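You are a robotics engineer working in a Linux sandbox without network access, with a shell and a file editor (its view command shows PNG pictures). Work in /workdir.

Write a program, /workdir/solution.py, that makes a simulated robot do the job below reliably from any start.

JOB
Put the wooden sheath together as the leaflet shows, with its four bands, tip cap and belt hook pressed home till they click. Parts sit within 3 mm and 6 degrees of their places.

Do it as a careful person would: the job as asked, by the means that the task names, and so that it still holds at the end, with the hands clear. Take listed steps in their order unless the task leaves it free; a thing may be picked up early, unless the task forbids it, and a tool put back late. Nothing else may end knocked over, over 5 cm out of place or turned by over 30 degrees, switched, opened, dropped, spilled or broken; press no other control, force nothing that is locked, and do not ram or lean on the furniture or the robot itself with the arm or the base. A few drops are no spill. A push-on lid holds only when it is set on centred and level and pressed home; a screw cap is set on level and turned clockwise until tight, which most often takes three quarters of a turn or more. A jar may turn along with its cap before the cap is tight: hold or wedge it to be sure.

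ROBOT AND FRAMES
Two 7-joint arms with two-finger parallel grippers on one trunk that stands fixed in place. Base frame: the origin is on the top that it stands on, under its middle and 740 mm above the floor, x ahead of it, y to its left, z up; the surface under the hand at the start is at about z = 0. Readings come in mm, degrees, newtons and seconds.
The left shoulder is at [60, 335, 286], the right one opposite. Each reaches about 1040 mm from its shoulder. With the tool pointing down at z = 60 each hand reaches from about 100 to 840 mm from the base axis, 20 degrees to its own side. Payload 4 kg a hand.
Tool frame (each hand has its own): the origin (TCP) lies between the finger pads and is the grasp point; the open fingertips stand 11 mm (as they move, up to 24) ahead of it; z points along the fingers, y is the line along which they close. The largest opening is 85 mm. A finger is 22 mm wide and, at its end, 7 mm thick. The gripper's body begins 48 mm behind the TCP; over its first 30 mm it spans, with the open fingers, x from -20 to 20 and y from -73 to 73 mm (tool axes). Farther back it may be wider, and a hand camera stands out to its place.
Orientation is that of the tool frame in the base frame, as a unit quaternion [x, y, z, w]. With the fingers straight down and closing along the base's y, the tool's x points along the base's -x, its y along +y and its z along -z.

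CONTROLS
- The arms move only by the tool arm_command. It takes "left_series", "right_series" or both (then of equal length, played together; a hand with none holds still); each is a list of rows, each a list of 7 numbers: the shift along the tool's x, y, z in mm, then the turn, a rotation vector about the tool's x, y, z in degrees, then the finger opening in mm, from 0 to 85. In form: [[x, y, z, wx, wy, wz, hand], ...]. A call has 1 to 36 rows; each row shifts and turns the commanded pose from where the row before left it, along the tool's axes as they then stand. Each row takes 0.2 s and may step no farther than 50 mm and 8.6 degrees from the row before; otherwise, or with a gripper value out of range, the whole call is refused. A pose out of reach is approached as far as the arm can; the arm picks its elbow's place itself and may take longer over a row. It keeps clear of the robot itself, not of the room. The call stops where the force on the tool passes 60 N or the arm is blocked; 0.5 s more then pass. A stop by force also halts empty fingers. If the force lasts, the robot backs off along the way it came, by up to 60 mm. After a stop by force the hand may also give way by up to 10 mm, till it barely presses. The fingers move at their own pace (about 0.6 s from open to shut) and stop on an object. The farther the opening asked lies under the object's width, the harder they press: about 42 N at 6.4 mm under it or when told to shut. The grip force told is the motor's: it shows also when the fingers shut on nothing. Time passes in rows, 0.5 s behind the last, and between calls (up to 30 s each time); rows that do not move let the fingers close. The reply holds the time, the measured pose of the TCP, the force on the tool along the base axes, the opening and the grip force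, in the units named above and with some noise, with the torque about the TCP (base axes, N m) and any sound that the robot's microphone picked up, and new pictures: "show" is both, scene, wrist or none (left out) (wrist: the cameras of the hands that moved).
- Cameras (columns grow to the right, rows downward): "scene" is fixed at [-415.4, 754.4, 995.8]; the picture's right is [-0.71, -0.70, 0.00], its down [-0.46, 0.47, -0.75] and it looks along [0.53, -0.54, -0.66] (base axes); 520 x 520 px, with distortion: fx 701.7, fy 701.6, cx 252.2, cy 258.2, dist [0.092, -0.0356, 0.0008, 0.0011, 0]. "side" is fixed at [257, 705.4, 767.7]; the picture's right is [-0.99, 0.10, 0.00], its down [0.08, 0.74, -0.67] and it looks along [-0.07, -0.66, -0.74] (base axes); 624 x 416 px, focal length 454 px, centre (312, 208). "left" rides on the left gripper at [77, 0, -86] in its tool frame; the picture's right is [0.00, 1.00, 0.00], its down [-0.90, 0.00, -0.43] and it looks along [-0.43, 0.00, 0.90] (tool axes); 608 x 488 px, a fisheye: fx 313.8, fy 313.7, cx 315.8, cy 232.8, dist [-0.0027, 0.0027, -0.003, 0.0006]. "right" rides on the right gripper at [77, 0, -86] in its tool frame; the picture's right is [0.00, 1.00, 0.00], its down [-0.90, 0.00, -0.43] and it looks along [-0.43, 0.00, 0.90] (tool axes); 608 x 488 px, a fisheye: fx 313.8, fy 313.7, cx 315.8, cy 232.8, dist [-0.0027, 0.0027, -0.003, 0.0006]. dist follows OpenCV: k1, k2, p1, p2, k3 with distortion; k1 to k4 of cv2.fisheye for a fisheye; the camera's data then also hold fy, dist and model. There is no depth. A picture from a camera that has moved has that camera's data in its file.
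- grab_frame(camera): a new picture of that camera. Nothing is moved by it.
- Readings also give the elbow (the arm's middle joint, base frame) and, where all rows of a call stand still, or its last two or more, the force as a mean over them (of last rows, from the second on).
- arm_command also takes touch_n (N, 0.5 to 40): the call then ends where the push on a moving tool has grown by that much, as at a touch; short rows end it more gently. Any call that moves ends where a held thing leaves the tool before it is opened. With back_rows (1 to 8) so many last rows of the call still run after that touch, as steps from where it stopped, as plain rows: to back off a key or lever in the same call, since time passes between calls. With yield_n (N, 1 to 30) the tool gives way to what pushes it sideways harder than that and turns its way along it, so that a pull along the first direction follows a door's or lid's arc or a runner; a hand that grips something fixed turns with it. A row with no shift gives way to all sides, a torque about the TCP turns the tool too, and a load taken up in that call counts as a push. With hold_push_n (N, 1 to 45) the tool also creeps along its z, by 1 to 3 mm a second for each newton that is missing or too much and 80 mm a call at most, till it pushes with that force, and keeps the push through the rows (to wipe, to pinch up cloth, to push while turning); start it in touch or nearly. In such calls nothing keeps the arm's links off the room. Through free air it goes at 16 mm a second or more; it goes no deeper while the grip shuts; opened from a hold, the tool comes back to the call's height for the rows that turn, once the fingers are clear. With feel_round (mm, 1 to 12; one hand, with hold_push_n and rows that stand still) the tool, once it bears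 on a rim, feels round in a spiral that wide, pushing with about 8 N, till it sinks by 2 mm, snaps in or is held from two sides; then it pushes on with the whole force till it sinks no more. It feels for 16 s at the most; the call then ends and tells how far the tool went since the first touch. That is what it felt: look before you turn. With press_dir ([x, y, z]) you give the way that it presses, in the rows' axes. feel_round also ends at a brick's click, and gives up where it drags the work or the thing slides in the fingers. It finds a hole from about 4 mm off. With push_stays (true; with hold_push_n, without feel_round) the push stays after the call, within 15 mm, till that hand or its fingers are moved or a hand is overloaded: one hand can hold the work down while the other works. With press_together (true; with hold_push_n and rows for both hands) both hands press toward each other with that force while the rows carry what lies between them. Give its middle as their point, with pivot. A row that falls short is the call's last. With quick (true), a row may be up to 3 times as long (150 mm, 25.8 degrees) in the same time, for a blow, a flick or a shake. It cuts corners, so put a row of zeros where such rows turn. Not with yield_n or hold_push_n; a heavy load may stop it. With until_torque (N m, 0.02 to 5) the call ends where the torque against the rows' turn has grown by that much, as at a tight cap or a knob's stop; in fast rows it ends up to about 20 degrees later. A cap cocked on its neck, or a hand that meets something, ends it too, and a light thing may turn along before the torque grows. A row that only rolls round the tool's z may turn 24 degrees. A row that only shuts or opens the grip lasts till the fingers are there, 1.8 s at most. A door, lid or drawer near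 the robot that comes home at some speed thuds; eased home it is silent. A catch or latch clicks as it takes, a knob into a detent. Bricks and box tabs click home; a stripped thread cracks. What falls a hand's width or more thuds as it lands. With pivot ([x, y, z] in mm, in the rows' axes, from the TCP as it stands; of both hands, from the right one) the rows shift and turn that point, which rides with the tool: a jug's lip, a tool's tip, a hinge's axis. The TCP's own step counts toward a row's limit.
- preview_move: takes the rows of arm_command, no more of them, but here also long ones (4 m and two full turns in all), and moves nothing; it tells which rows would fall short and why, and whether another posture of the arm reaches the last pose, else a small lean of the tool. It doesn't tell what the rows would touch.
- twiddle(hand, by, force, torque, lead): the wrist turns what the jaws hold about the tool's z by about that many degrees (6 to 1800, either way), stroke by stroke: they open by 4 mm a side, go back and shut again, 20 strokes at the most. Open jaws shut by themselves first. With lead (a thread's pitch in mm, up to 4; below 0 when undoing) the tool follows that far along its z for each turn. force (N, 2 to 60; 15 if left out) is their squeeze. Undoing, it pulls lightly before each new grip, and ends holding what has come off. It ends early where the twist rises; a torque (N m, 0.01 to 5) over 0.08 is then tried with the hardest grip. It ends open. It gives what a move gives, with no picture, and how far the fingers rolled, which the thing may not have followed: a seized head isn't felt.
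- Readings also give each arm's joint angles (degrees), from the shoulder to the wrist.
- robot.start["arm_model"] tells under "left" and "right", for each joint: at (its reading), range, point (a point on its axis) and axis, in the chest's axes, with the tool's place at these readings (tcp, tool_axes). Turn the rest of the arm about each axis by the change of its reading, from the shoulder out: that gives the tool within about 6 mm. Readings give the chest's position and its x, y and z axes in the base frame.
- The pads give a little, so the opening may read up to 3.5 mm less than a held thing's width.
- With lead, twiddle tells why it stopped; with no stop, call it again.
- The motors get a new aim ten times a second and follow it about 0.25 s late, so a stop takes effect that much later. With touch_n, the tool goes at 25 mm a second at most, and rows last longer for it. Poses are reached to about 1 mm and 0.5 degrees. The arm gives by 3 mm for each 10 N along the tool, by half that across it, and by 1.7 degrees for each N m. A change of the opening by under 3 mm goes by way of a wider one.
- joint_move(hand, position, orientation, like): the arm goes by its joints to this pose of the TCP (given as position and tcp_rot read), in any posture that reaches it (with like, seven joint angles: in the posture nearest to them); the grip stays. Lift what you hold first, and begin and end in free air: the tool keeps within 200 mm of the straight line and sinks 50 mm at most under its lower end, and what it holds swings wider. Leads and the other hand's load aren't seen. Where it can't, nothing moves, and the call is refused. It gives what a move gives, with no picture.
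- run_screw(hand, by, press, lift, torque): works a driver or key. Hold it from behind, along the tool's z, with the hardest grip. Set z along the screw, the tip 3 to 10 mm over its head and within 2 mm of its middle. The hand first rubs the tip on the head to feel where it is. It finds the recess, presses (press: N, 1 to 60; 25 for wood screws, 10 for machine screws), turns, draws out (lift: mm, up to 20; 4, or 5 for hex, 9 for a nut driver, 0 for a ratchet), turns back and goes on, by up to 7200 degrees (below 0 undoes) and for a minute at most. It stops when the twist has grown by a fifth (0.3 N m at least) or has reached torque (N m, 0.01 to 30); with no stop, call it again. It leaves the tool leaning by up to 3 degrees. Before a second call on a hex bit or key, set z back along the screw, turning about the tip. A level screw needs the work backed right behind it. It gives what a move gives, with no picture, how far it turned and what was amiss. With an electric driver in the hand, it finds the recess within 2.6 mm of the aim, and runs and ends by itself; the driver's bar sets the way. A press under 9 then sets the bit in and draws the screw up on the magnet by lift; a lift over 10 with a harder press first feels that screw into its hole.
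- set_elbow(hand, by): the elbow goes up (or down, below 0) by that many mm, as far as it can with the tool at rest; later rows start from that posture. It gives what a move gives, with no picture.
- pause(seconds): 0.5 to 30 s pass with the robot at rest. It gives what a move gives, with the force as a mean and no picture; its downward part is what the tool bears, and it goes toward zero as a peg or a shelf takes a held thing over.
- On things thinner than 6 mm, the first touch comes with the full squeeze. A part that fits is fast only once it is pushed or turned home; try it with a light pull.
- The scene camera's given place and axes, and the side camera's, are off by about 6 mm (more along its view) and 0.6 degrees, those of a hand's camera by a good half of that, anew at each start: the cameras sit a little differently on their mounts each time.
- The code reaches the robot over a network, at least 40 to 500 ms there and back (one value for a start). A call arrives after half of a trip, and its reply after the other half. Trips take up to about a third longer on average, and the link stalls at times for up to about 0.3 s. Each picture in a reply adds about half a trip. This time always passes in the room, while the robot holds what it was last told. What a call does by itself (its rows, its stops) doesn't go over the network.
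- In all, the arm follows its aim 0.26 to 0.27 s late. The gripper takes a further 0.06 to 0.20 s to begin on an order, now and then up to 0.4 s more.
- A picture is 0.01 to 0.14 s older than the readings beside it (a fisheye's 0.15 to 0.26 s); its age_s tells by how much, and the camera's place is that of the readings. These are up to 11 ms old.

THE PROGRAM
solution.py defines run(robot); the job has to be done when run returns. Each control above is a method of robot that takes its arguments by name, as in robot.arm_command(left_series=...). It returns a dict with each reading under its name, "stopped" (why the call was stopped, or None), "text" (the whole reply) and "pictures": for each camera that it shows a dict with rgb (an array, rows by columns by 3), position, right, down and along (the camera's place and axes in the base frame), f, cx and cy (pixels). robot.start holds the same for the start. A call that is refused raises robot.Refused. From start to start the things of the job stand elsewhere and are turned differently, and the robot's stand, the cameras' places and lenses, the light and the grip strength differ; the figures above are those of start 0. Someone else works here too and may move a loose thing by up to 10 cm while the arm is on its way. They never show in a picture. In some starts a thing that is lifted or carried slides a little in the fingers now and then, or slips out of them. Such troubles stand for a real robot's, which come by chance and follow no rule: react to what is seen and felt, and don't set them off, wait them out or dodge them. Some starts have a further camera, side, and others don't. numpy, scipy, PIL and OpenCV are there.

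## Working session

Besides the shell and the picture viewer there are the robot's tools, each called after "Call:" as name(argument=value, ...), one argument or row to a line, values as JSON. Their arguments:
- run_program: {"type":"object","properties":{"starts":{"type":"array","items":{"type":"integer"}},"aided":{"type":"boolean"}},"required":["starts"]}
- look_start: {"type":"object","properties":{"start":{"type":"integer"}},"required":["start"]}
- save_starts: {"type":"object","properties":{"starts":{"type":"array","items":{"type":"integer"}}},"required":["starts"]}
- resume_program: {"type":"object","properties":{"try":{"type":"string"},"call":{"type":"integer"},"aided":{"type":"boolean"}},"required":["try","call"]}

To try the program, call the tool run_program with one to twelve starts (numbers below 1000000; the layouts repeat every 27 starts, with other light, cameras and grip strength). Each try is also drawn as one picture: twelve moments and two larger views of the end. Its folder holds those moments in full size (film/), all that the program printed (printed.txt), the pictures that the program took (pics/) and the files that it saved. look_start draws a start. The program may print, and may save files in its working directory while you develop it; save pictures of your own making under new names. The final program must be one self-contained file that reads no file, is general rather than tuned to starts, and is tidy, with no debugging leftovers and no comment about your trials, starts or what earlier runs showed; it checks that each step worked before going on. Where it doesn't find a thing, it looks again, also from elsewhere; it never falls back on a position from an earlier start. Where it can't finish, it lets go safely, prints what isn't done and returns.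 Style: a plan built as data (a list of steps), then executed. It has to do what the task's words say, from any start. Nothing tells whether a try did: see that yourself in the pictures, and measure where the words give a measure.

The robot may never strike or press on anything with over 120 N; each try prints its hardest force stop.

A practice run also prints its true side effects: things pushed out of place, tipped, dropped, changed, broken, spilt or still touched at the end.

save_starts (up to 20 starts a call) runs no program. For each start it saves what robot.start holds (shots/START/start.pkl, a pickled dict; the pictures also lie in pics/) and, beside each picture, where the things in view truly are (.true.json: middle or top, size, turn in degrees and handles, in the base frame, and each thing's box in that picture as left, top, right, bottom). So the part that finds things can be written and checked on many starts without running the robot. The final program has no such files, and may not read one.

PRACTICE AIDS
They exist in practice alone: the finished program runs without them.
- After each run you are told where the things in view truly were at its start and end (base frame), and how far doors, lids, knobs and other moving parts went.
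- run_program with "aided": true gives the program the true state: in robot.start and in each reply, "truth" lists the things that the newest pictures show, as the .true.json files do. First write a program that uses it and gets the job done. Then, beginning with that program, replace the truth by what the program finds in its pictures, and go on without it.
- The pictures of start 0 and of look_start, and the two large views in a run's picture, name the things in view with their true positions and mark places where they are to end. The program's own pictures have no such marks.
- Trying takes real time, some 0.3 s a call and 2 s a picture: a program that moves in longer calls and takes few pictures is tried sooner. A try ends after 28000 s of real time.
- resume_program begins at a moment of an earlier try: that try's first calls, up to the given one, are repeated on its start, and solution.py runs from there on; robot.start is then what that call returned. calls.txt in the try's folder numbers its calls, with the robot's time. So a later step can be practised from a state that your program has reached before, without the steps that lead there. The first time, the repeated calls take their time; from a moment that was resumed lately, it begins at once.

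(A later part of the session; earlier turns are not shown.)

```bash
cd /workdir && cat src/80_banding.py src/90_plan.py; cat dev/trace.py dev/f.sh
```

```text
# ---------------------------------------------------------------- bands and cap: one hand holds the sheath, the other slides them on

TIP_X, TIP_Z = 335.0, 9.9
# For each part: where its origin is when it is home (x, z), how far its leading edge is ahead of that, and where the sheath is held.
BRASS_SEATS = {BANDS[0]: (77.5, 14.2, 7.5, 42), BANDS[1]: (142.5, 13.3, 7.5, 106), BANDS[2]: (207.5, 12.4, 7.5, 166),
               BANDS[3]: (267.5, 11.5, 7.5, 166), CAP: (315.0, 10.6, 0.0, 166)}
BALANCED_X = 106        # held nearer to the mouth than this, the sheath tips in the fingers
WAITING_X = 180.0       # where the first band is left while the sheath is taken anew by its mouth
LIFTS = 14.0, 45.0


def holder_hold(x):
    """The hand leans toward the mouth, away from the other one."""
    return Hold(low_corner(x, 1.5, 0, WORK_LEAN, wood_width(x)), wood_width(x))


def stand_costs(bench, room, holder, poses):
    """What it costs to work on the sheath at each of some poses, with this hand holding it and the arms not crossed."""
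    needs = [(holder, holder_hold(x).pose, wood_width(x)) for x in (42, 106, 166)]
    places = [(shape, x, z + 1.5) for shape, (x, z, _, _) in BRASS_SEATS.items()] + [(BANDS[0], TIP_X + 25, TIP_Z + LIFTS[1])]
    needs += [(holder.other, shift(x, 0, z) @ HOLDS[shape][0].pose, HOLDS[shape][0].width) for shape, x, z in places]
    askew = np.abs(wrap(heading(poses) + 90 * holder.side))
    costs = np.where(askew < 50, askew / 100 + np.abs(wrap(heading(poses) - heading(bench.body.pose))) / 150, np.inf)
    for hand, tool, _ in needs:
        able = np.flatnonzero(np.isfinite(costs))
        costs[able[~room.in_reach(hand.side, poses[able] @ tool) | (wrist_of(poses[able] @ tool)[:, 0] < 180)]] = np.inf
    able = np.flatnonzero(np.isfinite(costs))
    costs[able[room.gap(placed(poses[able], thinned(SHEATH.skin, 12))) < -2]] = np.inf
    for hand, tool, width in needs:
        able = np.flatnonzero(np.isfinite(costs))
        costs[able] += grasp_costs(bench, room, hand, poses[able] @ tool, width)[0] / 3
    return costs + norm(placed(poses, SHEATH.middle[None])[:, 0] - bench.body.middle) / 500


def find_holder(bench):
    """The hand that is to hold the sheath; where the two hands cannot work well on it as it lies, it is first carried elsewhere."""
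    body = bench.body
    for _ in range(3):
        locate(bench, body)
        room, holder = bench.room(body), bench.hands[int(heading(body.pose) > 0)]
        here = stand_costs(bench, room, holder, body.pose[None])[0]
        if np.isfinite(here) and bench.stand_chosen:
            return holder
        spots, yaws = table_grid((460, 0), 260, 20).reshape(-1, 3), np.arange(-180, 180, 10)
        poses = np.array([shift(*spot) for spot in spots])[:, None] @ np.array([turn(z=yaw) @ SHEATH.rests[0] for yaw in yaws])
        poses = poses.reshape(-1, 4, 4)
        costs = np.min([stand_costs(bench, room, hand, poses) for hand in bench.hands], 0)
        bench.stand_chosen = True
        if np.isinf(min(here, costs.min())):
            break
        if here > costs.min() + 0.8:
            carry(bench, body, [poses[i] for i in np.argsort(costs)[:8] if costs[i] < costs.min() + 0.3])
    raise Trouble("no place was found where both hands can work on the sheath")


def grasp_at(bench, hand, thing, hold):
    """The grasp of a thing where it lies on the table, be it the sheath or a part on it."""
    costs, openings = grasp_costs(bench, bench.room(bench.body), hand, (thing.pose @ hold.pose)[None], hold.width)
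    return Grasp(hand, hold, thing.pose, openings[0], costs[0])


def place_on_sheath(bench, part):
    return (inverse(bench.body.pose) @ part.pose)[:3, 3]


def slide(bench, worker, x, z, y=0.0, **how):
    """Move the held part to a place on the sheath; tells whether it was stopped."""
    return worker.move(bench.body.pose @ shift(x, y, z) @ inverse(worker.load.seat), **how)


def check_loads(bench):
    if not all(hand.has_load() for hand in bench.hands):
        raise Trouble("something slipped out of the fingers")


def slide_along(bench, worker, x, z):
    """Slide the held part along the sheath; where it catches on an edge, back off and try a little to the side."""
    part = worker.load
    way = np.sign(x - place_on_sheath(bench, part)[0])
    for dy, dz in ((0, 0), (0, 1), (1, 0.5), (-1, 0.5), (0, -1), (0, 2), (2, 0), (-2, 0), (0, -2), (0, 3.5), (0, -3.5)):
        if dy or dz:
            slide(bench, worker, place_on_sheath(bench, part)[0] - 4 * way, z + dz, dy, step=2)
        stopped = slide(bench, worker, x, z + dz, dy, step=5, touch_n=5)
        check_loads(bench)
        if not stopped or (x - place_on_sheath(bench, part)[0]) * way < 1:
            return
    raise Trouble(f"the {part.shape.name} is stuck on the sheath")


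def shove(bench, worker, force):
    """Push the held part toward the mouth till it resists with this force, or pull if that is below 0; tells whether it resisted."""
    worker.ease()
    way = -np.sign(force) * bench.body.pose[:3, 0]
    stopped = worker.move(shift(*(1.3 * abs(force) + (10 if force > 0 else 3)) * way) @ worker.tool, 0.8, touch_n=abs(force))
    check_loads(bench)
    return bool(stopped)


def push_home(bench, worker):
    """Press the held part against its seat till it clicks, and let go of it; one that has clicked before need only stand a light pull."""
    part, rig, clicks = worker.load, bench.rig, bench.rig.clicks
    x, z, _, _ = BRASS_SEATS[part.shape]
    if place_on_sheath(bench, part)[0] > x + 5:
        slide_along(bench, worker, x + 4, z)
    for force in (6, 9):
        if rig.clicks == clicks:
            shove(bench, worker, force)
        if rig.clicks > clicks or (part.clicked and shove(bench, worker, -3)):
            let_go(worker, worker.width + 12, bench.body)
            part.seat, part.clicked, part.home = shift(x, 0, z), True, True
            return


def on_sheath(bench, part, margin=10.0):
    if part not in bench.brass:
        return False
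    x, y, z = place_on_sheath(bench, part)
    return 60 < x < TIP_X - margin and abs(y) < 10 and abs(z - 12) < 10


def lay_down(bench):
    """Lower the sheath gently to where it lay, together with the part that a hand may hold on it, and draw both hands clear."""
    body, hands = bench.body, [hand for hand in bench.hands if hand.load is bench.body or on_sheath(bench, hand.load)]
    floor = 1.8 if any(hand.load is not body for hand in hands) else rest_height(bench, body)
    back = np.clip((body.carrier.grasp.pose - body.pose)[:2, 3], -10, 10)
    for aside, stop, step in ((back, floor + 4, 6.0), ((0, 0), floor - 1, 0.7)):
        gripped_at = placed(inverse(body.pose), body.carrier.tool[:3, 3])[0]
        move = np.r_[aside, min(stop - placed(body.pose, (gripped_at, 0, 0))[2], -0.01)]
        steps = np.linspace(0, move, int(np.ceil(norm(move) / step)) + 1)[1:]
        if bench.rig.play({hand: np.array([shift(*each) @ hand.tool for each in steps]) for hand in hands}, touch_n=7):
            break
    body.ride(None)
    for hand in sorted(hands, key=lambda hand: hand.load is body):
        if (part := hand.load) is body:
            let_go(hand, hand.width + 12)
        else:
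            let_go(hand, hand.width + 12, body)
            part.seat = shift(max(part.seat[0, 3], BRASS_SEATS[part.shape][0]), 0, BRASS_SEATS[part.shape][1])
    body.pose = shift(*body.pose[:2, 3], floor) @ turn(z=heading(body.pose))
    rise_together(bench, [hand for hand in bench.hands if hand in hands or not hand.load], HOVER, 12)


def rise_together(bench, hands, by, step):
    heights = np.linspace(0, by, int(np.ceil(by / step)) + 1)[1:]
    bench.rig.play({hand: np.array([shift(z=z) @ hand.tool for z in heights]) for hand in hands}, still=1)


def thread(bench, part):
    """Bring a band or the cap over the tip of the lifted sheath, and home if the holding hand leaves room for that."""
    body = bench.body
    locate(bench, part)
    holder = find_holder(bench)
    look_over(bench)
    if not all(earlier.home for earlier in bench.brass[:bench.brass.index(part)]):
        return
    worker, hold = holder.other, HOLDS[part.shape][0]
    x, z, lead, held_at = BRASS_SEATS[part.shape]
    ends = [Grasp(hand, each, part.pose, cost=0.0 if (hand, each) == (worker, hold) else np.inf)
            for hand, each in itertools.product(bench.hands, HOLDS[part.shape])]
    fetch(bench, part, ends)
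    before_tip = shift(TIP_X + lead + 12, 0, TIP_Z)
    bench.hover(worker, shift(z=LIFTS[1]) @ body.pose @ before_tip @ hold.pose)
    room = bench.room(body)
    low = shift(z=LIFTS[0]) @ body.pose @ before_tip
    clear = room.gap(placed(low, part.shape.skin)) > 3 and min(room.hand_gaps(low @ hold.pose, hold.width, hold.width)) > 3
    take(bench, body, grasp_at(bench, holder, body, holder_hold(max(held_at, BALANCED_X))))
    lift(holder, LIFTS[0] if clear else LIFTS[1])
    if worker.move(body.pose @ before_tip @ inverse(part.seat), 10, still=1, touch_n=5):
        raise Trouble(f"the {part.shape.name} met something before the tip")
    views = [holder.picture(), worker.picture()]
    look_in_hand(bench, holder, views)
    look_in_hand(bench, worker, views[1:])
    worker.settle(body.pose @ shift(TIP_X + lead + 4, 0, TIP_Z) @ inverse(part.seat), step=5)
    slide_along(bench, worker, TIP_X + lead - 6, TIP_Z)
    if lead:
        slide_along(bench, worker, TIP_X + lead - 16, z + 0.3)
    if held_at < BALANCED_X:
        slide_along(bench, worker, WAITING_X, z + 0.3)
    else:
        push_home(bench, worker)
    lay_down(bench)


def take_both(bench, part, held_at, height):
    """Take hold of the sheath and of a part that is on it, and lift them; gives the hand that has the part."""
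    body, holder = bench.body, find_holder(bench)
    worker, hold = holder.other, HOLDS[part.shape][0]
    look_over(bench)
    if part.carrier is not body:
        raise Trouble(f"the {part.shape.name} is not on the sheath")
    take(bench, body, grasp_at(bench, holder, body, holder_hold(held_at)))
    worker.grasp = grasp_at(bench, worker, part, hold)
    worker.opening = worker.grasp.opening
    bench.hover(worker, worker.grasp.tool)
    close_on(bench, worker, part, hold)
    part.ride(worker)
    worker.load, worker.gripped = part, worker.width
    rise_together(bench, bench.hands, height, min(height / 2, 6))
    check_loads(bench)
    return worker


def press(bench, part):
    """Press home a part that is on the sheath; one that will not click is taken off again."""
    x, z, _, held_at = BRASS_SEATS[part.shape]
    worker = take_both(bench, part, held_at, 1.5)
    push_home(bench, worker)
    if not part.home:
        slide_along(bench, worker, max(x + 4, WAITING_X), z)
    lay_down(bench)
    if not part.home:
        take_off(bench, part)


def take_off(bench, part):
    """A part fits only one way round, which does not show; so put it aside, to be threaded the next way."""
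    _, z, lead, held_at = BRASS_SEATS[part.shape]
    worker = take_both(bench, part, max(held_at, BALANCED_X), LIFTS[1])
    slide_along(bench, worker, TIP_X + lead + 15, z)
    lay_down(bench)
    stow(bench, worker)
    part.pose = part.pose @ part.shape.looks[-1 - part.turnings % 2]
    part.clicked, part.turnings = False, part.turnings + 1


def brass_along(view, pose, xs):
    """How much the sheath's top looks like brass at some places along it: yellower than the wood, or white with a glint."""
    heights = np.interp(xs, (77, 325), (29.5, 22))
    strip = placed(pose, [np.c_[xs, np.full(len(xs), y), heights] for y in range(-10, 11, 2)])
    tones = [view.sample(np.ascontiguousarray(tone), strip) for tone in view.tones]
    red, yellow, light = (tone - np.median(tone[:, xs < 300]) for tone in tones)
    brass = np.maximum(ramp(yellow, 0.04, 0.16), ramp(red, -0.04, -0.1) * ramp(light, 0, 0.1) * grown(ramp(yellow, 0.1, 0.2), 12))
    return closed(brass.astype(np.float32), 3).mean(0)


def look_over(bench):
    """Find where along the sheath each brass part is, and whether the hook stands in its slot."""
    body, view, xs = bench.body, look_at_body(bench), np.arange(50, 400, 0.5)
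    brass = brass_along(view, body.pose, xs)
    for part in [part for part in bench.brass[::-1] if part.carrier is body]:
        (x, z, lead, _), half = BRASS_SEATS[part.shape], round(np.ptp(part.shape.points[:, 0]))
        match = np.convolve(brass, np.r_[np.full(6, -1 / 12), np.full(2 * half + 1, 0.5 / half), np.full(6, -1 / 12)], "same")
        places = xs - part.shape.middle[0]
        best = np.where((places > x - 4) & (places - lead < TIP_X), match, 0).argmax()
        if match[best] > 0.25:
            brass[max(best - half, 0):] = 0
            part.home = part.home and places[best] < x + 3
            part.seat = shift(x if part.home else max(places[best] - 0.5, x), 0, z)
        elif not part.home:
            part.lose()
    if bench.hook.carrier is body:
        right, high = (likeness(view, HOOK, shift(z=z) @ bench.hook.pose, 1)[0] for z in (0, 8))
        if right < max(high, 0.3):
            bench.hook.lose()
# ---------------------------------------------------------------- the plan

MOST_TRIES = 10     # of one step


@dataclass
class Step:
    name: str
    done: callable
    action: callable
    tries: int = 0


def inspect(bench):
    look_over(bench)
    bench.inspected = all(part.home for part in (*bench.brass, bench.hook))


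def make_plan(bench):
    """The leaflet's steps in their order, each with the test that tells whether it is done."""
    def pegs_in():
        return sum(peg.carrier is bench.body for peg in bench.pegs)

    plan = [Step("find the leaflet", lambda: bench.wall is not None, find_room),
            Step("look the table over", lambda: bench.surveyed, survey)]
    plan += [Step(f"put peg {count} in", lambda count=count: pegs_in() >= count, set_peg) for count in (1, 2, 3, 4)]
    plan += [Step("lay the front on the pegs", lambda: bench.body.shape is SHEATH, set_front)]
    for part in bench.brass:
        plan += [Step(f"slide {part.shape.name} on", lambda part=part: part.carrier is bench.body, functools.partial(thread, part=part)),
                 Step(f"press {part.shape.name} home", lambda part=part: part.home, functools.partial(press, part=part))]
    return plan + [Step("put the belt hook in", lambda: bench.hook.carrier is bench.body, set_hook),
                   Step("press the belt hook home", lambda: bench.hook.home, press_hook),
                   Step("check the finished sheath", lambda: bench.inspected, inspect)]


def note_drops(bench):
    """Account for what has slipped out of the fingers."""
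    for hand in bench.hands:
        if hand.load:
            hand.grip(0.0)
        if hand.load and not hand.has_load():
            thing, hand.load = hand.load, None
            if on_sheath(bench, thing):
                thing.ride(bench.body)
            elif thing is bench.body and on_sheath(bench, hand.other.load):
                thing.ride(hand.other)
            else:
                thing.lose()


def set_aside(bench, hand):
    """Put the held thing back where it was taken from if that is clear, else on a clear spot, or failing that down where it is."""
    thing = hand.load
    try:
        if bench.room(thing).gap(placed(hand.grasp.pose, thing.shape.skin), wide=False) > -3:
            put_down(bench, hand.grasp)
        else:
            stow(bench, hand)
    except Trouble:
        hand.rise(-max(placed(thing.pose, thing.shape.points)[:, 2].min(), 0), 5, touch_n=4)
        let_go(hand, min(hand.width + 14, WIDE_OPEN))
        thing.lose()
        hand.rise(HOVER, 12)


def free_hands(bench):
    """After trouble: leave on the table whatever the hands hold, and draw them clear."""
    note_drops(bench)
    for hand in bench.hands:
        if not hand.load:
            hand.grip(hand.opening or min(hand.width + 14, WIDE_OPEN))
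            hand.rise(max(70 - hand.tool[2, 3], 0), 12)
        elif on_sheath(bench, hand.load, -25) and not on_sheath(bench, hand.load):
            hand.move(shift(*35 * bench.body.pose[:3, 0]) @ hand.tool, 5, touch_n=10)
    if any(on_sheath(bench, hand.load) for hand in bench.hands):
        lay_down(bench)
    for hand in sorted(bench.hands, key=lambda hand: hand.load is not bench.body):
        if hand.load:
            set_aside(bench, hand)


def start_afresh(bench):
    """Trust no place any more, and look the table over again."""
    bench.doubted = [thing for thing in bench.known() if not thing.carrier]
    for thing in bench.doubted:
        thing.lost = True
    bench.surveyed = bench.stand_chosen = False


def heed_pops(bench, pops):
    """A pop means that some part has come loose, so the parts are pressed again till a click has made up for it."""
    clicked = [part for part in (*bench.brass, bench.hook) if part.clicked]
    all_fast = bench.rig.clicks - bench.rig.pops == len(clicked)
    for part in clicked:
        part.home = all_fast or (part.home and bench.rig.pops == pops)
    bench.inspected &= bench.rig.pops == pops


def attempt(bench, name, action):
    """Tells whether an action went through without trouble."""
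    try:
        action(bench)
    except Exception as trouble:
        print(f"{name}: {trouble}")
        return False
    return True


def recover(bench, failures):
    """Get ready to try a step again, after so many failures in a row."""
    if not attempt(bench, "free the hands", free_hands):
        attempt(bench, "free the hands", free_hands)
    if bench.blocked and not attempt(bench, "make room", make_room):
        attempt(bench, "free the hands", free_hands)
    bench.blocked = None
    if failures % 3 == 0:
        start_afresh(bench)


def run(robot):
    bench, failures = Bench(robot), 0
    plan = make_plan(bench)
    while (step := next((step for step in plan if not step.done()), None)) and step.tries < MOST_TRIES:
        step.tries, pops = step.tries + 1, bench.rig.pops
        attempt(bench, "unwind the arms", Bench.unwind)
        failures = 0 if attempt(bench, step.name, step.action) else failures + 1
        if failures:
            recover(bench, failures)
        heed_pops(bench, pops)
    for hand in bench.hands:
        hand.rise(max(150 - hand.tool[2, 3], 0))
    left = [step.name for step in plan if not step.done()]
    print("Not done: " + ", ".join(left) if left else "The sheath is put together.")
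import pickle as _pk, time as _tm, os as _os, sys as _sys
from PIL import Image as _Im
np.set_printoptions(suppress=True, linewidth=200, precision=1, floatmode='fixed')
_LOG = open('trace.txt', 'w'); _N = [0]; _V = [0]; _B = [None]; _FITS = []; _RESUME = None; _PICS = {}; _HEARD = []; _VIEWS = []
_T = [0]; _CAP = [8, 1700]
class _Stop(BaseException): pass
def _log(*a, **k): print(*a, file=_LOG, flush=True, **k)
class _Rec:
    def __init__(s, r): s.r = r; s.start = r.start; s.Refused = r.Refused
    def __getattr__(s, n):
        f = getattr(s.r, n)
        def g(**kw):
            out = f(**kw); _N[0] += 1
            if n == 'arm_command':
                how = {k: v for k, v in kw.items() if 'series' not in k}
                extra = [l.replace('the force on the tool changed by as much as was asked', 'force').replace('stopped in ', '').split('; the commanded')[0][:200] for l in out['text'].split('\n') if not l.startswith(('left_', 'right_', 'chest', 'time', 'left joints', 'right joints')) and 'joints allow' not in l and 'head pan' not in l]
                for h in ('left', 'right'):
                    if h + '_series' in kw and (how or extra or _V[0]):
                        _log('     ', _N[0], h[0], np.array(out[h + '_position']), 'F', np.array(out.get(h + '_mean force', out[h + '_force'])), 'T', (100 * np.array(out[h + '_ft_torque'])).round().astype(int), 'w', out[h + '_gripper_width'], 'touch' * ('touch_n' in how), extra or '')
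            elif n == 'preview_move' and 'short' in out['text']: _log('      preview', re.sub(r'row \d+(, \d+)+|would fall short|\(1 is at the shoulder\)', '', out['text'])[:110].replace('\n', ' '), _B[0].hands[int('right_series' in kw)].reading('joint angles').round().astype(int))
            elif n == 'joint_move': _log('  JOINT MOVE', kw['hand'], _B[0].hands[int('right' == kw['hand'])].reading('joint angles'), '->', np.array(out[kw['hand'] + '_joint angles']), f'@{_N[0]}')
            if n == 'grab_frame': _PICS[id(out['pictures'][kw['camera']]['rgb'])] = _N[0]
            _HEARD.extend(f'{w.strip()}@{_N[0]}' for w in re.findall(r'heard:(.*)', out['text']))
            if out.get('truth'): s.truth = out['truth']
            return out
        return g
def _wrap(name, tell=lambda *a, **k: ''):
    f = globals()[name]
    def g(*a, **k):
        _log(f'  {name} @{_N[0]}', tell(*a, **k)); return f(*a, **k)
    globals()[name] = g
def _g(g): return f'{g.hand.name} lean {np.degrees(np.arcsin(-g.tool[2, 0])):.0f} w{g.hold.width:.0f} open {g.opening:.0f} cost {g.cost:.1f} at {g.tool[:3, 3]} yaw {to_stance(g.tool)[3]:.0f}'
_wrap('take', lambda b, t, g: t.shape.name + ' ' + _g(g)); _wrap('put_down', lambda b, g: _g(g)); _wrap('sink'); _wrap('nudge', lambda b, t: t.shape.name); _wrap('make_room'); _wrap('let_go', lambda h, *a: f'{h.name} F {h.reading("force")}'); _wrap('free_hands'); _wrap('start_afresh'); _wrap('press_down'); _wrap('lay_down'); _wrap('take_off'); _wrap('stow'); _wrap('push_home'); _wrap('take_stock', lambda b, v: [t.shape.name for t in missing(b.things)])
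_wrap('shove', lambda b, w, f: f'{f} from {place_on_sheath(b, w.load)}'); _wrap('slide_along', lambda b, w, x, z: f'{place_on_sheath(b, w.load)} -> {x} {z}')
_settle = Hand.settle
def _s(h, goal, *a, **k):
    n = _N[0]; _settle(h, goal, *a, **k); _log(f'      settle x{_N[0] - n}', h.tool[:3, 3] - goal[:3, 3], to_six(h.tool @ inverse(goal))[3:])
Hand.settle = _s
_push = push_home
def push_home(*a):
    _V[0] = 1
    try: return _push(*a)
    finally: _V[0] = 0
_fit = fit
def fit(shape, pose, views, *a, **k):
    out = _fit(shape, pose, views, *a, **k); who = _sys._getframe(1).f_code.co_name
    if who not in ('recognise', 'find_leaflet', '<listcomp>'):
        ax = k.get('axes', pose); d = ax[:3, :3].T @ (placed(out[0], shape.middle) - placed(pose, shape.middle)); r = ax[:3, :3].T @ to_six(out[0] @ inverse(pose))[3:]
        _log(f'    fit#{len(_FITS)} {who} {shape.name} support {out[1]:.2f} d', d, r, 'at', placed(out[0], shape.middle), f'{heading(out[0]):.2f}', end=' ')
        T = getattr(_B[0].rig.robot, 'truth', None)
        if T:
            t = min(T, key=lambda t: norm(np.array(t['centre']) - placed(out[0], shape.middle))); _log('T', np.array(t['centre']).astype(int), int(t['yaw']), t['tilt'], end='')
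        _log()
        _FITS.append(dict(who=who, shape=shape.name, before=pose, after=out[0], support=out[1], others=[(o.shape.name, o.pose) for o in k.get('others', ())], axes=ax,
                          views=[dict(id=id(v), rgb=v.rgb, focal=v.focal, centre=v.centre, fisheye=v.fisheye, bends=v.bends, pose=v.pose, tool=v.tool, opening=v.opening) for v in views[:2]]))
    return out
_recognise = recognise
def recognise(views, shape, near, floor, others, *a):
    out = _recognise(views, shape, near, floor, others, *a)
    if shape in (PEG, HOOK): _log(f'    recognise {shape.name} @{_N[0]}', near, f'{out[0]:.2f}', placed(out[1], shape.middle), f'yaw {heading(out[1]):.0f} up {out[1][2, 2]:.0f}')
    return out
_visit = visit
def visit(bench, views, spots, shapes, floor, count):
    out = _visit(bench, views, spots, shapes, floor, count)
    if len(shapes) > 1:
        for r in out: _log('    found', np.array([100 * s for s, _ in r]).round().astype(int), placed(r[0][1], shapes[0].middle))
    return out
_picture = Hand.picture
def _p(h):
    v = _picture(h); _VIEWS.append((_N[0], h.name, v.tool, v.opening, h.mount)); return v
Hand.picture = _p
_calibrate = calibrate
def calibrate(h, *a):
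    m = h.mount; g = _calibrate(h, *a); _log('    calibrate', h.name, len(a[0]), g, h.mount[:3, 3] - m[:3, 3], to_six(h.mount @ inverse(m))[3:] * 10); return g
_likeness = likeness
def likeness(view, shape, pose, *a):
    out = _likeness(view, shape, pose, *a); who = _sys._getframe(2).f_code.co_name
    if who == 'look_over' and shape is HOOK: _log(f'      likeness {shape.name} {out[0]:.2f}')
    return out
_look_over = look_over
def look_over(b):
    _look_over(b); _log('    home', [int(p.home) for p in b.brass], end=''); _log('    seats', np.array([p.seat[0, 3] - BRASS_SEATS[p.shape][0] for p in b.brass if p.carrier is b.body]))
_count_pegs = count_pegs
def count_pegs(b):
    _count_pegs(b); _log('    pegs', [p.carrier is b.body for p in b.pegs])
_SH = {s.name: s for s in (BACK, FRONT, SHEATH, PEG, CAP, HOOK, PLATE, LEAFLET, *BANDS)}
def _all(b): return [b.body, b.front, b.hook, *b.pegs, *b.brass, b.plate, b.leaflet]
def _save(b):
    A = _all(b)
    _pk.dump(dict(things=[(t.shape.name, t.seat, t.lost, t.home, A.index(t.carrier) if t.carrier in A else None, t in b.things) for t in A], mounts=[h.mount for h in b.hands], openings=[h.opening for h in b.hands], active=b.hands.index(b.active)), open(f'state_{_N[0]}.pkl', 'wb'))
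def _load(b, f):
    S = _pk.load(open(f, 'rb')); A = _all(b); _N[0] = int(f.split('_')[-1][:-4])
    for t, (n, seat, lost, home, c, _) in zip(A, S['things']): t.shape, t.seat, t.lost, t.home, t.clicked, t.carrier = _SH[n], seat, lost, home, home, None if c is None else A[c]
    b.things = [t for t, s in zip(A, S['things']) if s[-1]]; b.note_leaflet(b.leaflet.pose); b.rig.clicks = sum(t.home for t in A); b.stand_chosen = any(t.carrier is b.body for t in b.brass); b.surveyed = True; b.active = b.hands[S['active']]
    for h, m, o in zip(b.hands, S['mounts'], S['openings']): h.mount, h.opening = m, o
_make_plan = make_plan
def make_plan(bench):
    _B[0] = bench
    if _RESUME: _load(bench, _RESUME)
    plan = _make_plan(bench)
    for step in plan:
        def act(b, step=step, f=step.action):
            _log(f'== {step.name} @{_N[0]} t={b.rig.reply["time"]:.0f} cpu={_tm.process_time():.0f}')
            if b.surveyed: _save(b)
            try: f(b)
            except Exception as e:
                _log('  TROUBLE', e, f'@{_N[0]}'); _T[0] += 1
                if not isinstance(e, Trouble): import traceback; _log(traceback.format_exc())
                if _T[0] > _CAP[0]: print(step.name, e, 'ABORT'); raise _Stop
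                raise
            if b.rig.reply["time"] > _CAP[1]: print(step.name, 'ABORT by time'); raise _Stop
        step.action = act
    return plan
_run = run
def run(robot):
    if _RESUME:
        robot.start.setdefault('pictures', {})
        if not all(h in robot.start['pictures'] for h in ('left', 'right')):
            for h in ('left', 'right'): robot.start['pictures'][h] = _pk.load(open('/workdir/shots/0/start.pkl', 'rb'))['pictures'][h]
    try: _run(_Rec(robot))
    except _Stop: pass
    finally:
        import cv2 as _c
        seen = {}
        for F in _FITS:
            for v in F['views']: v['rgb'] = seen.setdefault(id(v['rgb']), _c.imencode('.png', v['rgb'])[1])
        _pk.dump(_FITS, open('fits.pkl', 'wb')); _pk.dump((_VIEWS, {h.name: h.mount for h in _B[0].hands}), open('views.pkl', 'wb')); print('cpu', round(_tm.process_time()), 'heard', ' '.join(_HEARD))
f () 
{ 
    sed "s/\['head pan[^]]*\]'\]//; s/, 'head pan[^]]*\]'//" runs/${R:-035}_start$1/trace.txt | awk -v a=$2 -v b=$3 '{ if (match($0,/@[0-9]+/)) n=substr($0,RSTART+1,RLENGTH-1)+0; else if ($1 ~ /^[0-9]+$/) n=$1+0 } n>=a && n<=b' | cut -c1-165
}
show () 
{ 
    grep -B$3 -A$4 -m$5 "$2" runs/${R:-035}_start$1/trace.txt | sed "s/'head pan[^]]*\]'//" | grep -v "settle\|recognise" | cut -c1-160
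}
```

```bash
cd /workdir && sed -i "s/_wrap('take_stock', lambda b, v: /_wrap('take_stock', lambda b, *a: /" dev/trace.py && source dev/f.sh; cat runs/035_start18/printed.txt | tail -20; f 18 520 720 | grep -v "settle\|fit#"
```

```text
put peg 4 in: no way was found to move the peg
slide band 2 on: the left arm was stopped on its way
put the belt hook in ABORT by time
cpu 102 heard snap@474 pop@475 snap@517 pop@518 snap@557 pop@558 snap@596 pop@597 snap@635 pop@638 snap@679 pop@680 snap@703 snap@841 snap@919 snap@973 snap@1044 snap@1079
      520 l [352.1  41.8  25.0] F [ 0.8 -1.9  4.2] T [-5 -2  2] w 57.1 touch 
  let_go @520 left F [ 0.8 -1.9  4.2]
== press band 1 home @522 t=812 cpu=72
    home [0, 0, 0, 0, 0]    seats [1.5]
  take @529 sheath left lean 25 w58 open 74 cost 0.7 at [352.0  42.2  25.3] yaw -90
      537 l [348.8  43.1  40.7] F [ 0.3  0.9 -1.0] T [-1  3  1] w 73.7 touch 
      540 l [352.9  43.0  27.5] F [ 0.4 -0.2  0.5] T [4 5 0] w 73.7 touch 
      547 r [351.9  -5.6  39.4] F [-0.2 -0.2  0.2] T [-1  4  2] w 74.2 touch 
      549 r [352.6  -5.6  25.5] F [ 0.3 -0.3  0.0] T [-1 -2  2] w 74.2 touch 
  push_home @555 
  shove @555 6 from [79.6  0.3 13.7]
      556 r [352.4  -5.8  25.1] F [ 0.4 -0.2  0.3] T [1 0 3] w 58.1  
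      557 r [353.0  -1.7  26.0] F [ 1.1 -1.4 -3.0] T [18 -2 -8] w 58.1 touch ['heard: snap', 'row 10 (right hand): force']
  let_go @557 right F [ 1.1 -1.4 -3.0]
      558 r [351.7  -1.8  25.9] F [ 0.3 -0.2 -0.4] T [ 0  0 -2] w 70.2  ['heard: pop']
  lay_down @558 
      559 l [352.3  41.7  25.1] F [ 0.1 -0.1  0.7] T [10 -3  1] w 57.0 touch 
      560 l [352.4  41.9  24.9] F [-1.5 -1.0  2.5] T [ 7  1 -7] w 57.0 touch 
  let_go @560 left F [-1.5 -1.0  2.5]
== press band 1 home @562 t=875 cpu=73
    home [0, 0, 0, 0, 0]    seats [1.0]
  take @569 sheath left lean 25 w58 open 74 cost 0.7 at [352.7  42.5  25.3] yaw -90
      577 l [350.5  43.6  41.5] F [-1.0  0.1 -0.5] T [ 0 -2  2] w 73.3 touch 
      581 l [353.2  43.2  26.2] F [-0.6  0.0 -0.3] T [2 3 2] w 73.3 touch 
      587 r [351.1  -4.4  39.8] F [ 0.4 -0.2  0.2] T [2 1 2] w 74.1 touch 
      589 r [350.9  -6.4  25.9] F [-0.5 -1.1 -0.4] T [ 3 -2  0] w 74.1 touch 
  push_home @593 
  shove @593 6 from [78.2  0.5 14.3]
      594 r [351.9  -5.6  25.9] F [-1.3 -2.3 -2.8] T [-3 -1  2] w 57.5  
      595 r [351.1  -7.0  24.5] F [ 0.7 -0.9  0.8] T [ 4 -1 -1] w 57.5  
      596 r [351.4  -3.6  24.2] F [ 0.5 -1.6 -0.1] T [ 7 -5 -1] w 57.5 touch ['heard: snap', 'row 10 (right hand): force']
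  let_go @596 right F [ 0.5 -1.6 -0.1]
      597 r [350.1  -3.6  23.5] F [-0.1 -0.2  0.1] T [ 0 -2  2] w 70.0  ['heard: pop']
  lay_down @597 
      598 l [352.1  42.6  25.4] F [-0.2  1.7  0.3] T [7 4 2] w 57.4 touch 
      599 l [352.2  42.6  25.4] F [-0.2 -0.4 -0.4] T [-1 -3 -9] w 57.4 touch 
  let_go @599 left F [-0.2 -0.4 -0.4]
== press band 1 home @601 t=937 cpu=74
    home [0, 0, 0, 0, 0]    seats [0.5]
  take @608 sheath left lean 25 w58 open 74 cost 0.7 at [352.6  42.7  25.3] yaw -90
      616 l [351.7  42.1  38.2] F [ 0.0  0.9 -0.4] T [-1  1  2] w 73.2 touch 
      618 l [351.7  44.0  26.2] F [0.3 0.2 0.1] T [3 1 1] w 73.2 touch 
      625 r [352.8  -6.6  39.5] F [-0.3  0.7  0.0] T [4 2 0] w 74.2 touch 
      628 r [352.5  -4.8  25.8] F [ 0.8 -0.7  0.0] T [-4 -1 -2] w 74.2 touch 
      635 r [352.8  -4.3  24.8] F [-0.3 -0.4  2.1] T [2 0 2] w 57.6  ['heard: snap']
  push_home @636 
  shove @636 6 from [78.0  0.0 13.9]
      637 r [352.7  -4.0  25.4] F [ 0.0 -0.8 -2.2] T [9 1 0] w 57.6  
      638 r [352.2  -4.3  25.0] F [ 0.4 -0.2  0.7] T [-2  3  0] w 57.6  ['heard: pop']
      639 r [353.3  -1.9  25.0] F [-0.6 -0.1  0.2] T [ 1  1 -2] w 57.6 touch ['row 8 (right hand): force']
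  shove @639 -3 from [78.2 -0.1 14.2]
      640 r [353.3  -1.9  25.0] F [ 0.1 -0.3  0.2] T [ 1 -4  2] w 57.6  
      641 r [352.3  -4.4  25.0] F [0.7 1.3 0.0] T [ 1 -2 -2] w 57.6 touch ['row 5 (right hand): force']
  let_go @641 right F [0.7 1.3 0.0]
      642 r [352.5  -4.5  24.5] F [0.1 0.1 0.1] T [ 0 -2 -1] w 69.8  
  lay_down @642 
      643 l [352.6  43.2  25.6] F [-0.4  1.0  0.4] T [12  0  1] w 57.5 touch 
      644 l [352.3  42.6  25.5] F [0.3 1.3 2.7] T [4 0 1] w 57.5 touch 
  let_go @644 left F [0.3 1.3 2.7]
== press band 1 home @646 t=1007 cpu=75
    home [0, 0, 0, 0, 0]    seats [1.0]
  take @653 sheath left lean 25 w58 open 74 cost 0.7 at [351.7  42.8  25.3] yaw -90
      661 l [351.3  43.1  39.5] F [-1.0 -0.7  0.3] T [1 1 2] w 73.1 touch 
      663 l [351.5  42.9  26.6] F [ 0.0 -0.3 -0.1] T [ 0 -2  0] w 73.1 touch 
      670 r [353.4  -6.8  37.9] F [-1.0  0.0 -0.1] T [-4  0  1] w 74.3 touch 
      672 r [350.8  -5.0  25.6] F [ 0.0 -0.6 -0.4] T [6 4 2] w 74.3 touch 
  push_home @676 
  shove @676 6 from [79.2 -0.4 14.2]
      677 r [351.7  -5.8  24.8] F [ 1.4  0.7 -2.6] T [-4  1 -1] w 57.7  
      678 r [353.3  -6.0  24.7] F [-0.1  0.4  0.2] T [0 0 2] w 57.7  
      679 r [353.3  -1.0  24.2] F [ 0.8 -1.2  0.1] T [10 -1 -1] w 57.7 touch ['heard: snap', 'row 11 (right hand): force']
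  let_go @679 right F [ 0.8 -1.2  0.1]
      680 r [353.0  -0.8  24.9] F [-0.1 -0.2 -0.1] T [1 2 0] w 69.6  ['heard: pop']
  lay_down @680 
      681 l [350.8  42.2  25.4] F [ 0.2 -0.1  0.7] T [22 -1 -4] w 57.1 touch 
      682 l [351.4  41.5  24.7] F [0.1 1.1 3.5] T [ 4  1 -3] w 57.1 touch 
  let_go @682 left F [0.1 1.1 3.5]
== press band 1 home @684 t=1069 cpu=76
    home [0, 0, 0, 0, 0]    seats [0.5]
  take @691 sheath left lean 25 w58 open 74 cost 0.7 at [350.4  41.7  25.3] yaw -90
      699 l [350.8  43.2  40.3] F [ 0.2  0.2 -0.4] T [-2 -3 -3] w 73.8 touch 
      701 l [350.8  43.5  27.7] F [ 0.4  0.2 -0.2] T [2 0 3] w 73.8 touch 
      703 l [350.5  40.9  26.0] F [ 0.7 -0.1  0.6] T [ 2 -2  7] w 57.2  ['heard: snap']
      707 r [351.1  -5.5  40.7] F [-0.8  0.4  0.6] T [-2  5 -1] w 74.5 touch 
      709 r [349.8  -4.8  25.8] F [-1.0  0.6 -0.3] T [ 1  0 -1] w 74.5 touch 
  push_home @712 
  shove @712 6 from [78.1  0.1 14.1]
      713 r [351.7  -5.0  24.9] F [-1.7 -0.9 -5.3] T [-4  2  5] w 57.2  
      714 r [350.8  -5.3  24.2] F [-1.5 -1.1  1.7] T [-4  4  6] w 57.2  
      715 r [350.2  -5.8  24.1] F [0.6 0.5 0.3] T [-2 -2 -1] w 57.2  
      716 r [349.8  -4.1  24.1] F [0.5 0.4 0.1] T [1 0 0] w 57.2 touch ['row 9 (right hand): force']
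  shove @716 -3 from [78.3 -0.2 14.2]
      717 r [349.4  -4.4  24.0] F [ 1.6  1.0 -0.1] T [ 0  3 -6] w 57.2  
      718 r [349.3  -4.4  24.0] F [2.1 1.3 0.6] T [-3 -1 -6] w 57.2  
      719 r [350.2  -3.7  24.0] F [-1.6 -1.2  0.7] T [-1 -5  0] w 57.2  
      720 r [350.1  -3.9  24.1] F [-0.9 -0.7  0.3] T [ 3 -4  3] w 57.2  
```

```bash
cd /workdir && source dev/f.sh; for s in 24 20 6 0 3 16 1; do echo "-- $s"; tail -8 runs/035_start$s/printed.txt | cut -c1-300; done; f 24 370 830 | grep -v "settle\|fit#\|touch *$" | head -120
```

```text
-- 24
slide band 3 on: the band 3 is not where it was
slide band 4 on ABORT by time
cpu 98 heard snap@384 pop@386 snap@420 pop@421 snap@459 pop@460 snap@816 snap@888 snap@986 snap@1036
-- 20
slide band 1 on: the left arm was stopped on its way
The sheath is put together.
cpu 104 heard snap@612 pop@614 snap@615 snap@688 snap@761 snap@835 snap@926 snap@957
-- 6
put peg 4 in: no way was found to move the peg
The sheath is put together.
cpu 96 heard snap@434 pop@436 snap@477 snap@555 snap@636 snap@720 snap@799 snap@830
-- 0
put peg 4 in: no way was found to move the peg
The sheath is put together.
cpu 103 heard snap@418 snap@484 snap@556 snap@606 snap@737 snap@773
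-- 3
lay the front on the pegs: the front did not go in
slide band 3 on: the band 3 is not where it was
slide band 4 on: the band 4 does not sit in the fingers as it should
slide tip cap on: the sheath did not come up
The sheath is put together.
cpu 96 heard snap@458 snap@527 snap@616 snap@719 snap@920 snap@946
-- 16
The sheath is put together.
cpu 74 heard snap@407 snap@467 snap@527 snap@590 snap@660 snap@692
-- 1
The sheath is put together.
cpu 91 heard snap@412 snap@471 snap@593 snap@656 snap@740 snap@775
  push_home @377 
  slide_along @377 [179.7   0.2  14.0] -> 81.5 14.2
  shove @378 6 from [80.5  0.9 13.5]
      379 r [334.0 131.7  25.4] F [ 0.2 -1.2 -3.8] T [-6  1  1] w 58.0  
      380 r [333.5 131.6  24.6] F [-0.0 -0.5  0.8] T [ 3 -1 -1] w 58.0  
      381 r [334.4 135.1  24.8] F [-0.2  0.0  0.2] T [ 3 -2 -4] w 58.0 touch ['row 10 (right hand): force']
  shove @381 9 from [77.1  1.1 13.4]
      382 r [334.4 135.1  24.8] F [-0.4 -0.6  1.7] T [7 0 3] w 58.0  
      383 r [334.4 135.1  24.8] F [-0.2 -0.0  0.3] T [ 4 -4  0] w 58.0  
      384 r [334.7 138.4  24.7] F [-0.1 -1.2 -1.1] T [  7   3 -10] w 58.0 touch ['heard: snap', 'row 14 (right hand): force']
  let_go @384 right F [-0.1 -1.2 -1.1]
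      385 r [333.9 138.2  25.8] F [ 0.2  0.2 -0.4] T [ 1  2 -2] w 70.6  
  lay_down @385 
      386 l [335.1 180.9  26.0] F [-0.4 -0.1 -0.2] T [11  0  0] w 57.3 touch ['heard: pop']
  let_go @387 left F [0.6 1.4 5.6]
== press band 1 home @389 t=624 cpu=56
    home [0, 0, 0, 0, 0]    seats [3.0]
  take @396 sheath left lean 25 w58 open 74 cost 0.9 at [335.5 180.9  25.3] yaw -90
  push_home @418 
  shove @418 6 from [80.6 -0.0 13.9]
      419 r [334.4 130.8  26.1] F [ 0.8 -0.2 -0.3] T [-1  0 -4] w 58.1  
      420 r [334.7 136.1  26.1] F [ 2.5 -1.0 -2.4] T [ 22   1 -31] w 58.1 touch ['heard: snap', 'row 13 (right hand): force']
  let_go @420 right F [ 2.5 -1.0 -2.4]
      421 r [333.7 136.2  26.5] F [ 0.6  0.1 -0.2] T [-1  1  3] w 70.0  ['heard: pop']
  lay_down @421 
  let_go @423 left F [ 0.1 -0.8 -2.3]
== press band 1 home @425 t=681 cpu=57
    home [0, 0, 0, 0, 0]    seats [2.0]
  take @432 sheath left lean 25 w58 open 74 cost 0.9 at [335.5 180.7  25.3] yaw -90
  push_home @456 
  shove @456 6 from [80.1  0.6 14.0]
      457 r [336.7 132.6  26.3] F [-1.1 -0.9 -1.3] T [-2  2  3] w 57.5  
      458 r [335.9 131.8  25.9] F [-0.3  0.1 -0.7] T [ 1 -1 -2] w 57.5  
      459 r [336.0 136.3  25.1] F [-0.9 -1.7  0.3] T [31  1 -1] w 57.5 touch ['heard: snap', 'row 11 (right hand): force']
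  let_go @459 right F [-0.9 -1.7  0.3]
      460 r [336.4 136.0  25.5] F [ 0.0 -0.0 -0.1] T [-1  0  0] w 69.6  ['heard: pop']
  lay_down @460 
  let_go @462 left F [-0.1 -0.5 -0.3]
== press band 1 home @464 t=742 cpu=58
    home [0, 0, 0, 0, 0]    seats [1.5]
  take @471 sheath left lean 25 w58 open 74 cost 0.9 at [335.0 180.6  25.3] yaw -90
  push_home @494 
  shove @494 6 from [80.5 -0.5 14.0]
      495 r [334.6 131.9  24.0] F [-0.6 -0.8 -1.7] T [-5  1  3] w 57.6  
      496 r [334.2 131.4  23.6] F [0.1 0.7 0.1] T [ 0 -2 -2] w 57.6  
      497 r [334.7 137.1  23.6] F [-0.6 -0.7 -1.0] T [-2 -1 -1] w 57.6 touch ['row 11 (right hand): force']
  shove @497 -3 from [77.1 -0.5 14.0]
      498 r [334.7 136.9  23.6] F [-0.3 -0.5 -0.1] T [ 2 -3  5] w 57.6  
  shove @499 9 from [83.8 -0.5 14.0]
      500 r [334.2 129.8  23.6] F [ 0.9  1.9 -0.1] T [ 3 -3 -3] w 57.6  
      501 r [334.3 129.8  23.7] F [ 0.8  0.9 -0.1] T [-2 -3 -4] w 57.6  
      502 r [334.1 140.0  24.2] F [ 1.9 -1.0 -0.2] T [ 0 -1 -4] w 57.6 touch ['row 21 (right hand): force']
  shove @502 -3 from [77.2 -1.0 14.4]
      503 r [333.9 139.9  24.5] F [ 1.1 -0.2 -0.6] T [-5 -3 -1] w 57.6  
  slide_along @504 [82.6 -1.0 14.2] -> 180.0 14.2
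  lay_down @505 
  let_go @507 right F [0.7 0.5 0.5]
  let_go @508 left F [ 0.4 -1.7  0.9]
  take_off @510 
    home [0, 0, 0, 0, 0]    seats [102.0]
  take @517 sheath left lean 25 w53 open 69 cost 0.7 at [334.9 116.6  26.1] yaw -90
  slide_along @539 [179.8  -1.0  14.5] -> 357.5 14.2
  lay_down @540 
      542 l [336.0 115.3  26.8] F [-0.1 -1.8 -0.2] T [25 -1 -1] w 53.3 touch ['row 9 (left hand): force']
  let_go @542 left F [-0.1 -1.8 -0.2]
  stow @544 
  put_down @544 right lean 25 w58 open 74 cost 0.0 at [246.5 -18.7  23.7] yaw -120
      553 r [247.1 -17.8  26.7] F [-1.0 -0.3  0.9] T [-5  1  1] w 57.4 touch ['row 3 (right hand): force']
  let_go @553 right F [-1.0 -0.3  0.9]
== slide band 1 on @555 t=904 cpu=60
    home [0, 0, 0, 0, 0]    seats []
  take @560 band 1 right lean 25 w58 open 74 cost 0.0 at [246.5 -18.7  23.7] yaw -120
  put_down @572 right lean 25 w58 open 74 cost 0.1 at [228.7 -23.5  23.7] yaw -30
  let_go @578 right F [-0.2 -0.3 -0.8]
  take @580 band 1 right lean 25 w58 open 74 cost 0.0 at [251.3 -36.5  23.7] yaw 150
  take @594 sheath left lean 25 w53 open 69 cost 0.7 at [336.0 116.6  24.3] yaw -90
  slide_along @611 [346.7  -0.1   9.8] -> 336.5 9.9
  slide_along @612 [336.1   0.7   9.3] -> 326.5 14.5
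  slide_along @613 [325.9  -0.4  13.4] -> 180.0 14.5
  lay_down @614 
      616 l [335.2 116.0  26.4] F [ 0.7 -2.0 -1.2] T [20  1 -4] w 52.9 touch ['row 7 (left hand): force']
      616 r [334.9  29.0  24.0] F [-0.3 -0.2  0.5] T [ 1  5 -1] w 57.4 touch ['row 7 (left hand): force']
  let_go @616 right F [-0.3 -0.2  0.5]
  let_go @617 left F [ 0.5  0.3 -1.9]
== press band 1 home @619 t=1008 cpu=66
    home [0, 0, 0, 0, 0]    seats [101.5]
  take @626 sheath left lean 25 w58 open 74 cost 0.6 at [335.7 178.5  25.3] yaw -91
  push_home @647 
  slide_along @647 [179.6  -0.3  14.3] -> 81.5 14.2
  shove @648 6 from [82.9 -1.1 13.8]
      649 r [335.3 127.7  25.3] F [-0.3 -1.4 -0.1] T [-11   4   2] w 57.7  
      650 r [335.9 135.5  24.8] F [-0.1 -0.9 -0.1] T [-3  2  1] w 57.7 touch ['row 15 (right hand): force']
  shove @650 9 from [76.8 -0.2 13.3]
      651 r [336.0 135.7  25.4] F [-0.1 -1.1  0.1] T [-7  7 -2] w 57.7  
      652 r [336.6 139.5  25.0] F [-0.1 -1.0 -0.7] T [-1  5  3] w 57.7 touch ['row 13 (right hand): force']
  slide_along @652 [76.6  0.0 13.6] -> 180.0 14.2
  lay_down @653 
      655 l [335.4 178.3  26.3] F [ 0.7 -0.3  2.5] T [ 5  4 -3] w 57.4 touch ['row 4 (left hand): force']
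      655 r [333.2  28.5  24.7] F [-0.3  0.5  1.3] T [-3  3  2] w 57.7 touch ['row 4 (left hand): force']
  let_go @655 right F [-0.3  0.5  1.3]
  let_go @656 left F [-0.1  0.2  0.8]
  take_off @658 
    home [0, 0, 0, 0, 0]    seats [101.5]
  take @665 sheath left lean 25 w53 open 69 cost 0.7 at [335.2 114.2  26.1] yaw -91
  slide_along @689 [178.9  -0.9  14.2] -> 357.5 14.2
  lay_down @690 
      692 l [334.3 113.8  25.5] F [ 0.2 -0.3 -1.8] T [ 2  2 -3] w 53.1 touch ['row 9 (left hand): force']
  let_go @692 left F [ 0.2 -0.3 -1.8]
  stow @694 
  put_down @694 right lean 25 w58 open 74 cost 0.0 at [246.5 -48.7  23.7] yaw -120
      703 r [246.2 -48.0  23.5] F [ 0.4 -0.9  0.9] T [ 1  3 -2] w 57.5 touch ['row 7 (right hand): force']
  let_go @703 right F [ 0.4 -0.9  0.9]
== slide band 1 on @705 t=1161 cpu=68
    home [0, 0, 0, 0, 0]    seats []
  take @709 band 1 right lean 32 w58 open 74 cost 1.0 at [246.7 -48.4  23.0] yaw -120
  put_down @721 right lean -58 w58 open 74 cost 1.2 at [203.5  63.8  20.8] yaw 150
  let_go @727 right F [-0.3  0.2 -0.2]
  take @729 band 1 right lean 32 w58 open 74 cost 0.9 at [214.3  57.5  23.4] yaw 150
  put_down @741 right lean -58 w58 open 74 cost 1.0 at [164.0 180.0  20.4] yaw 180
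      747 r [163.9 180.1  21.0] F [ 0.1 -0.4  0.3] T [-2 -3 -3] w 57.8 touch ['row 7 (right hand): force']
```

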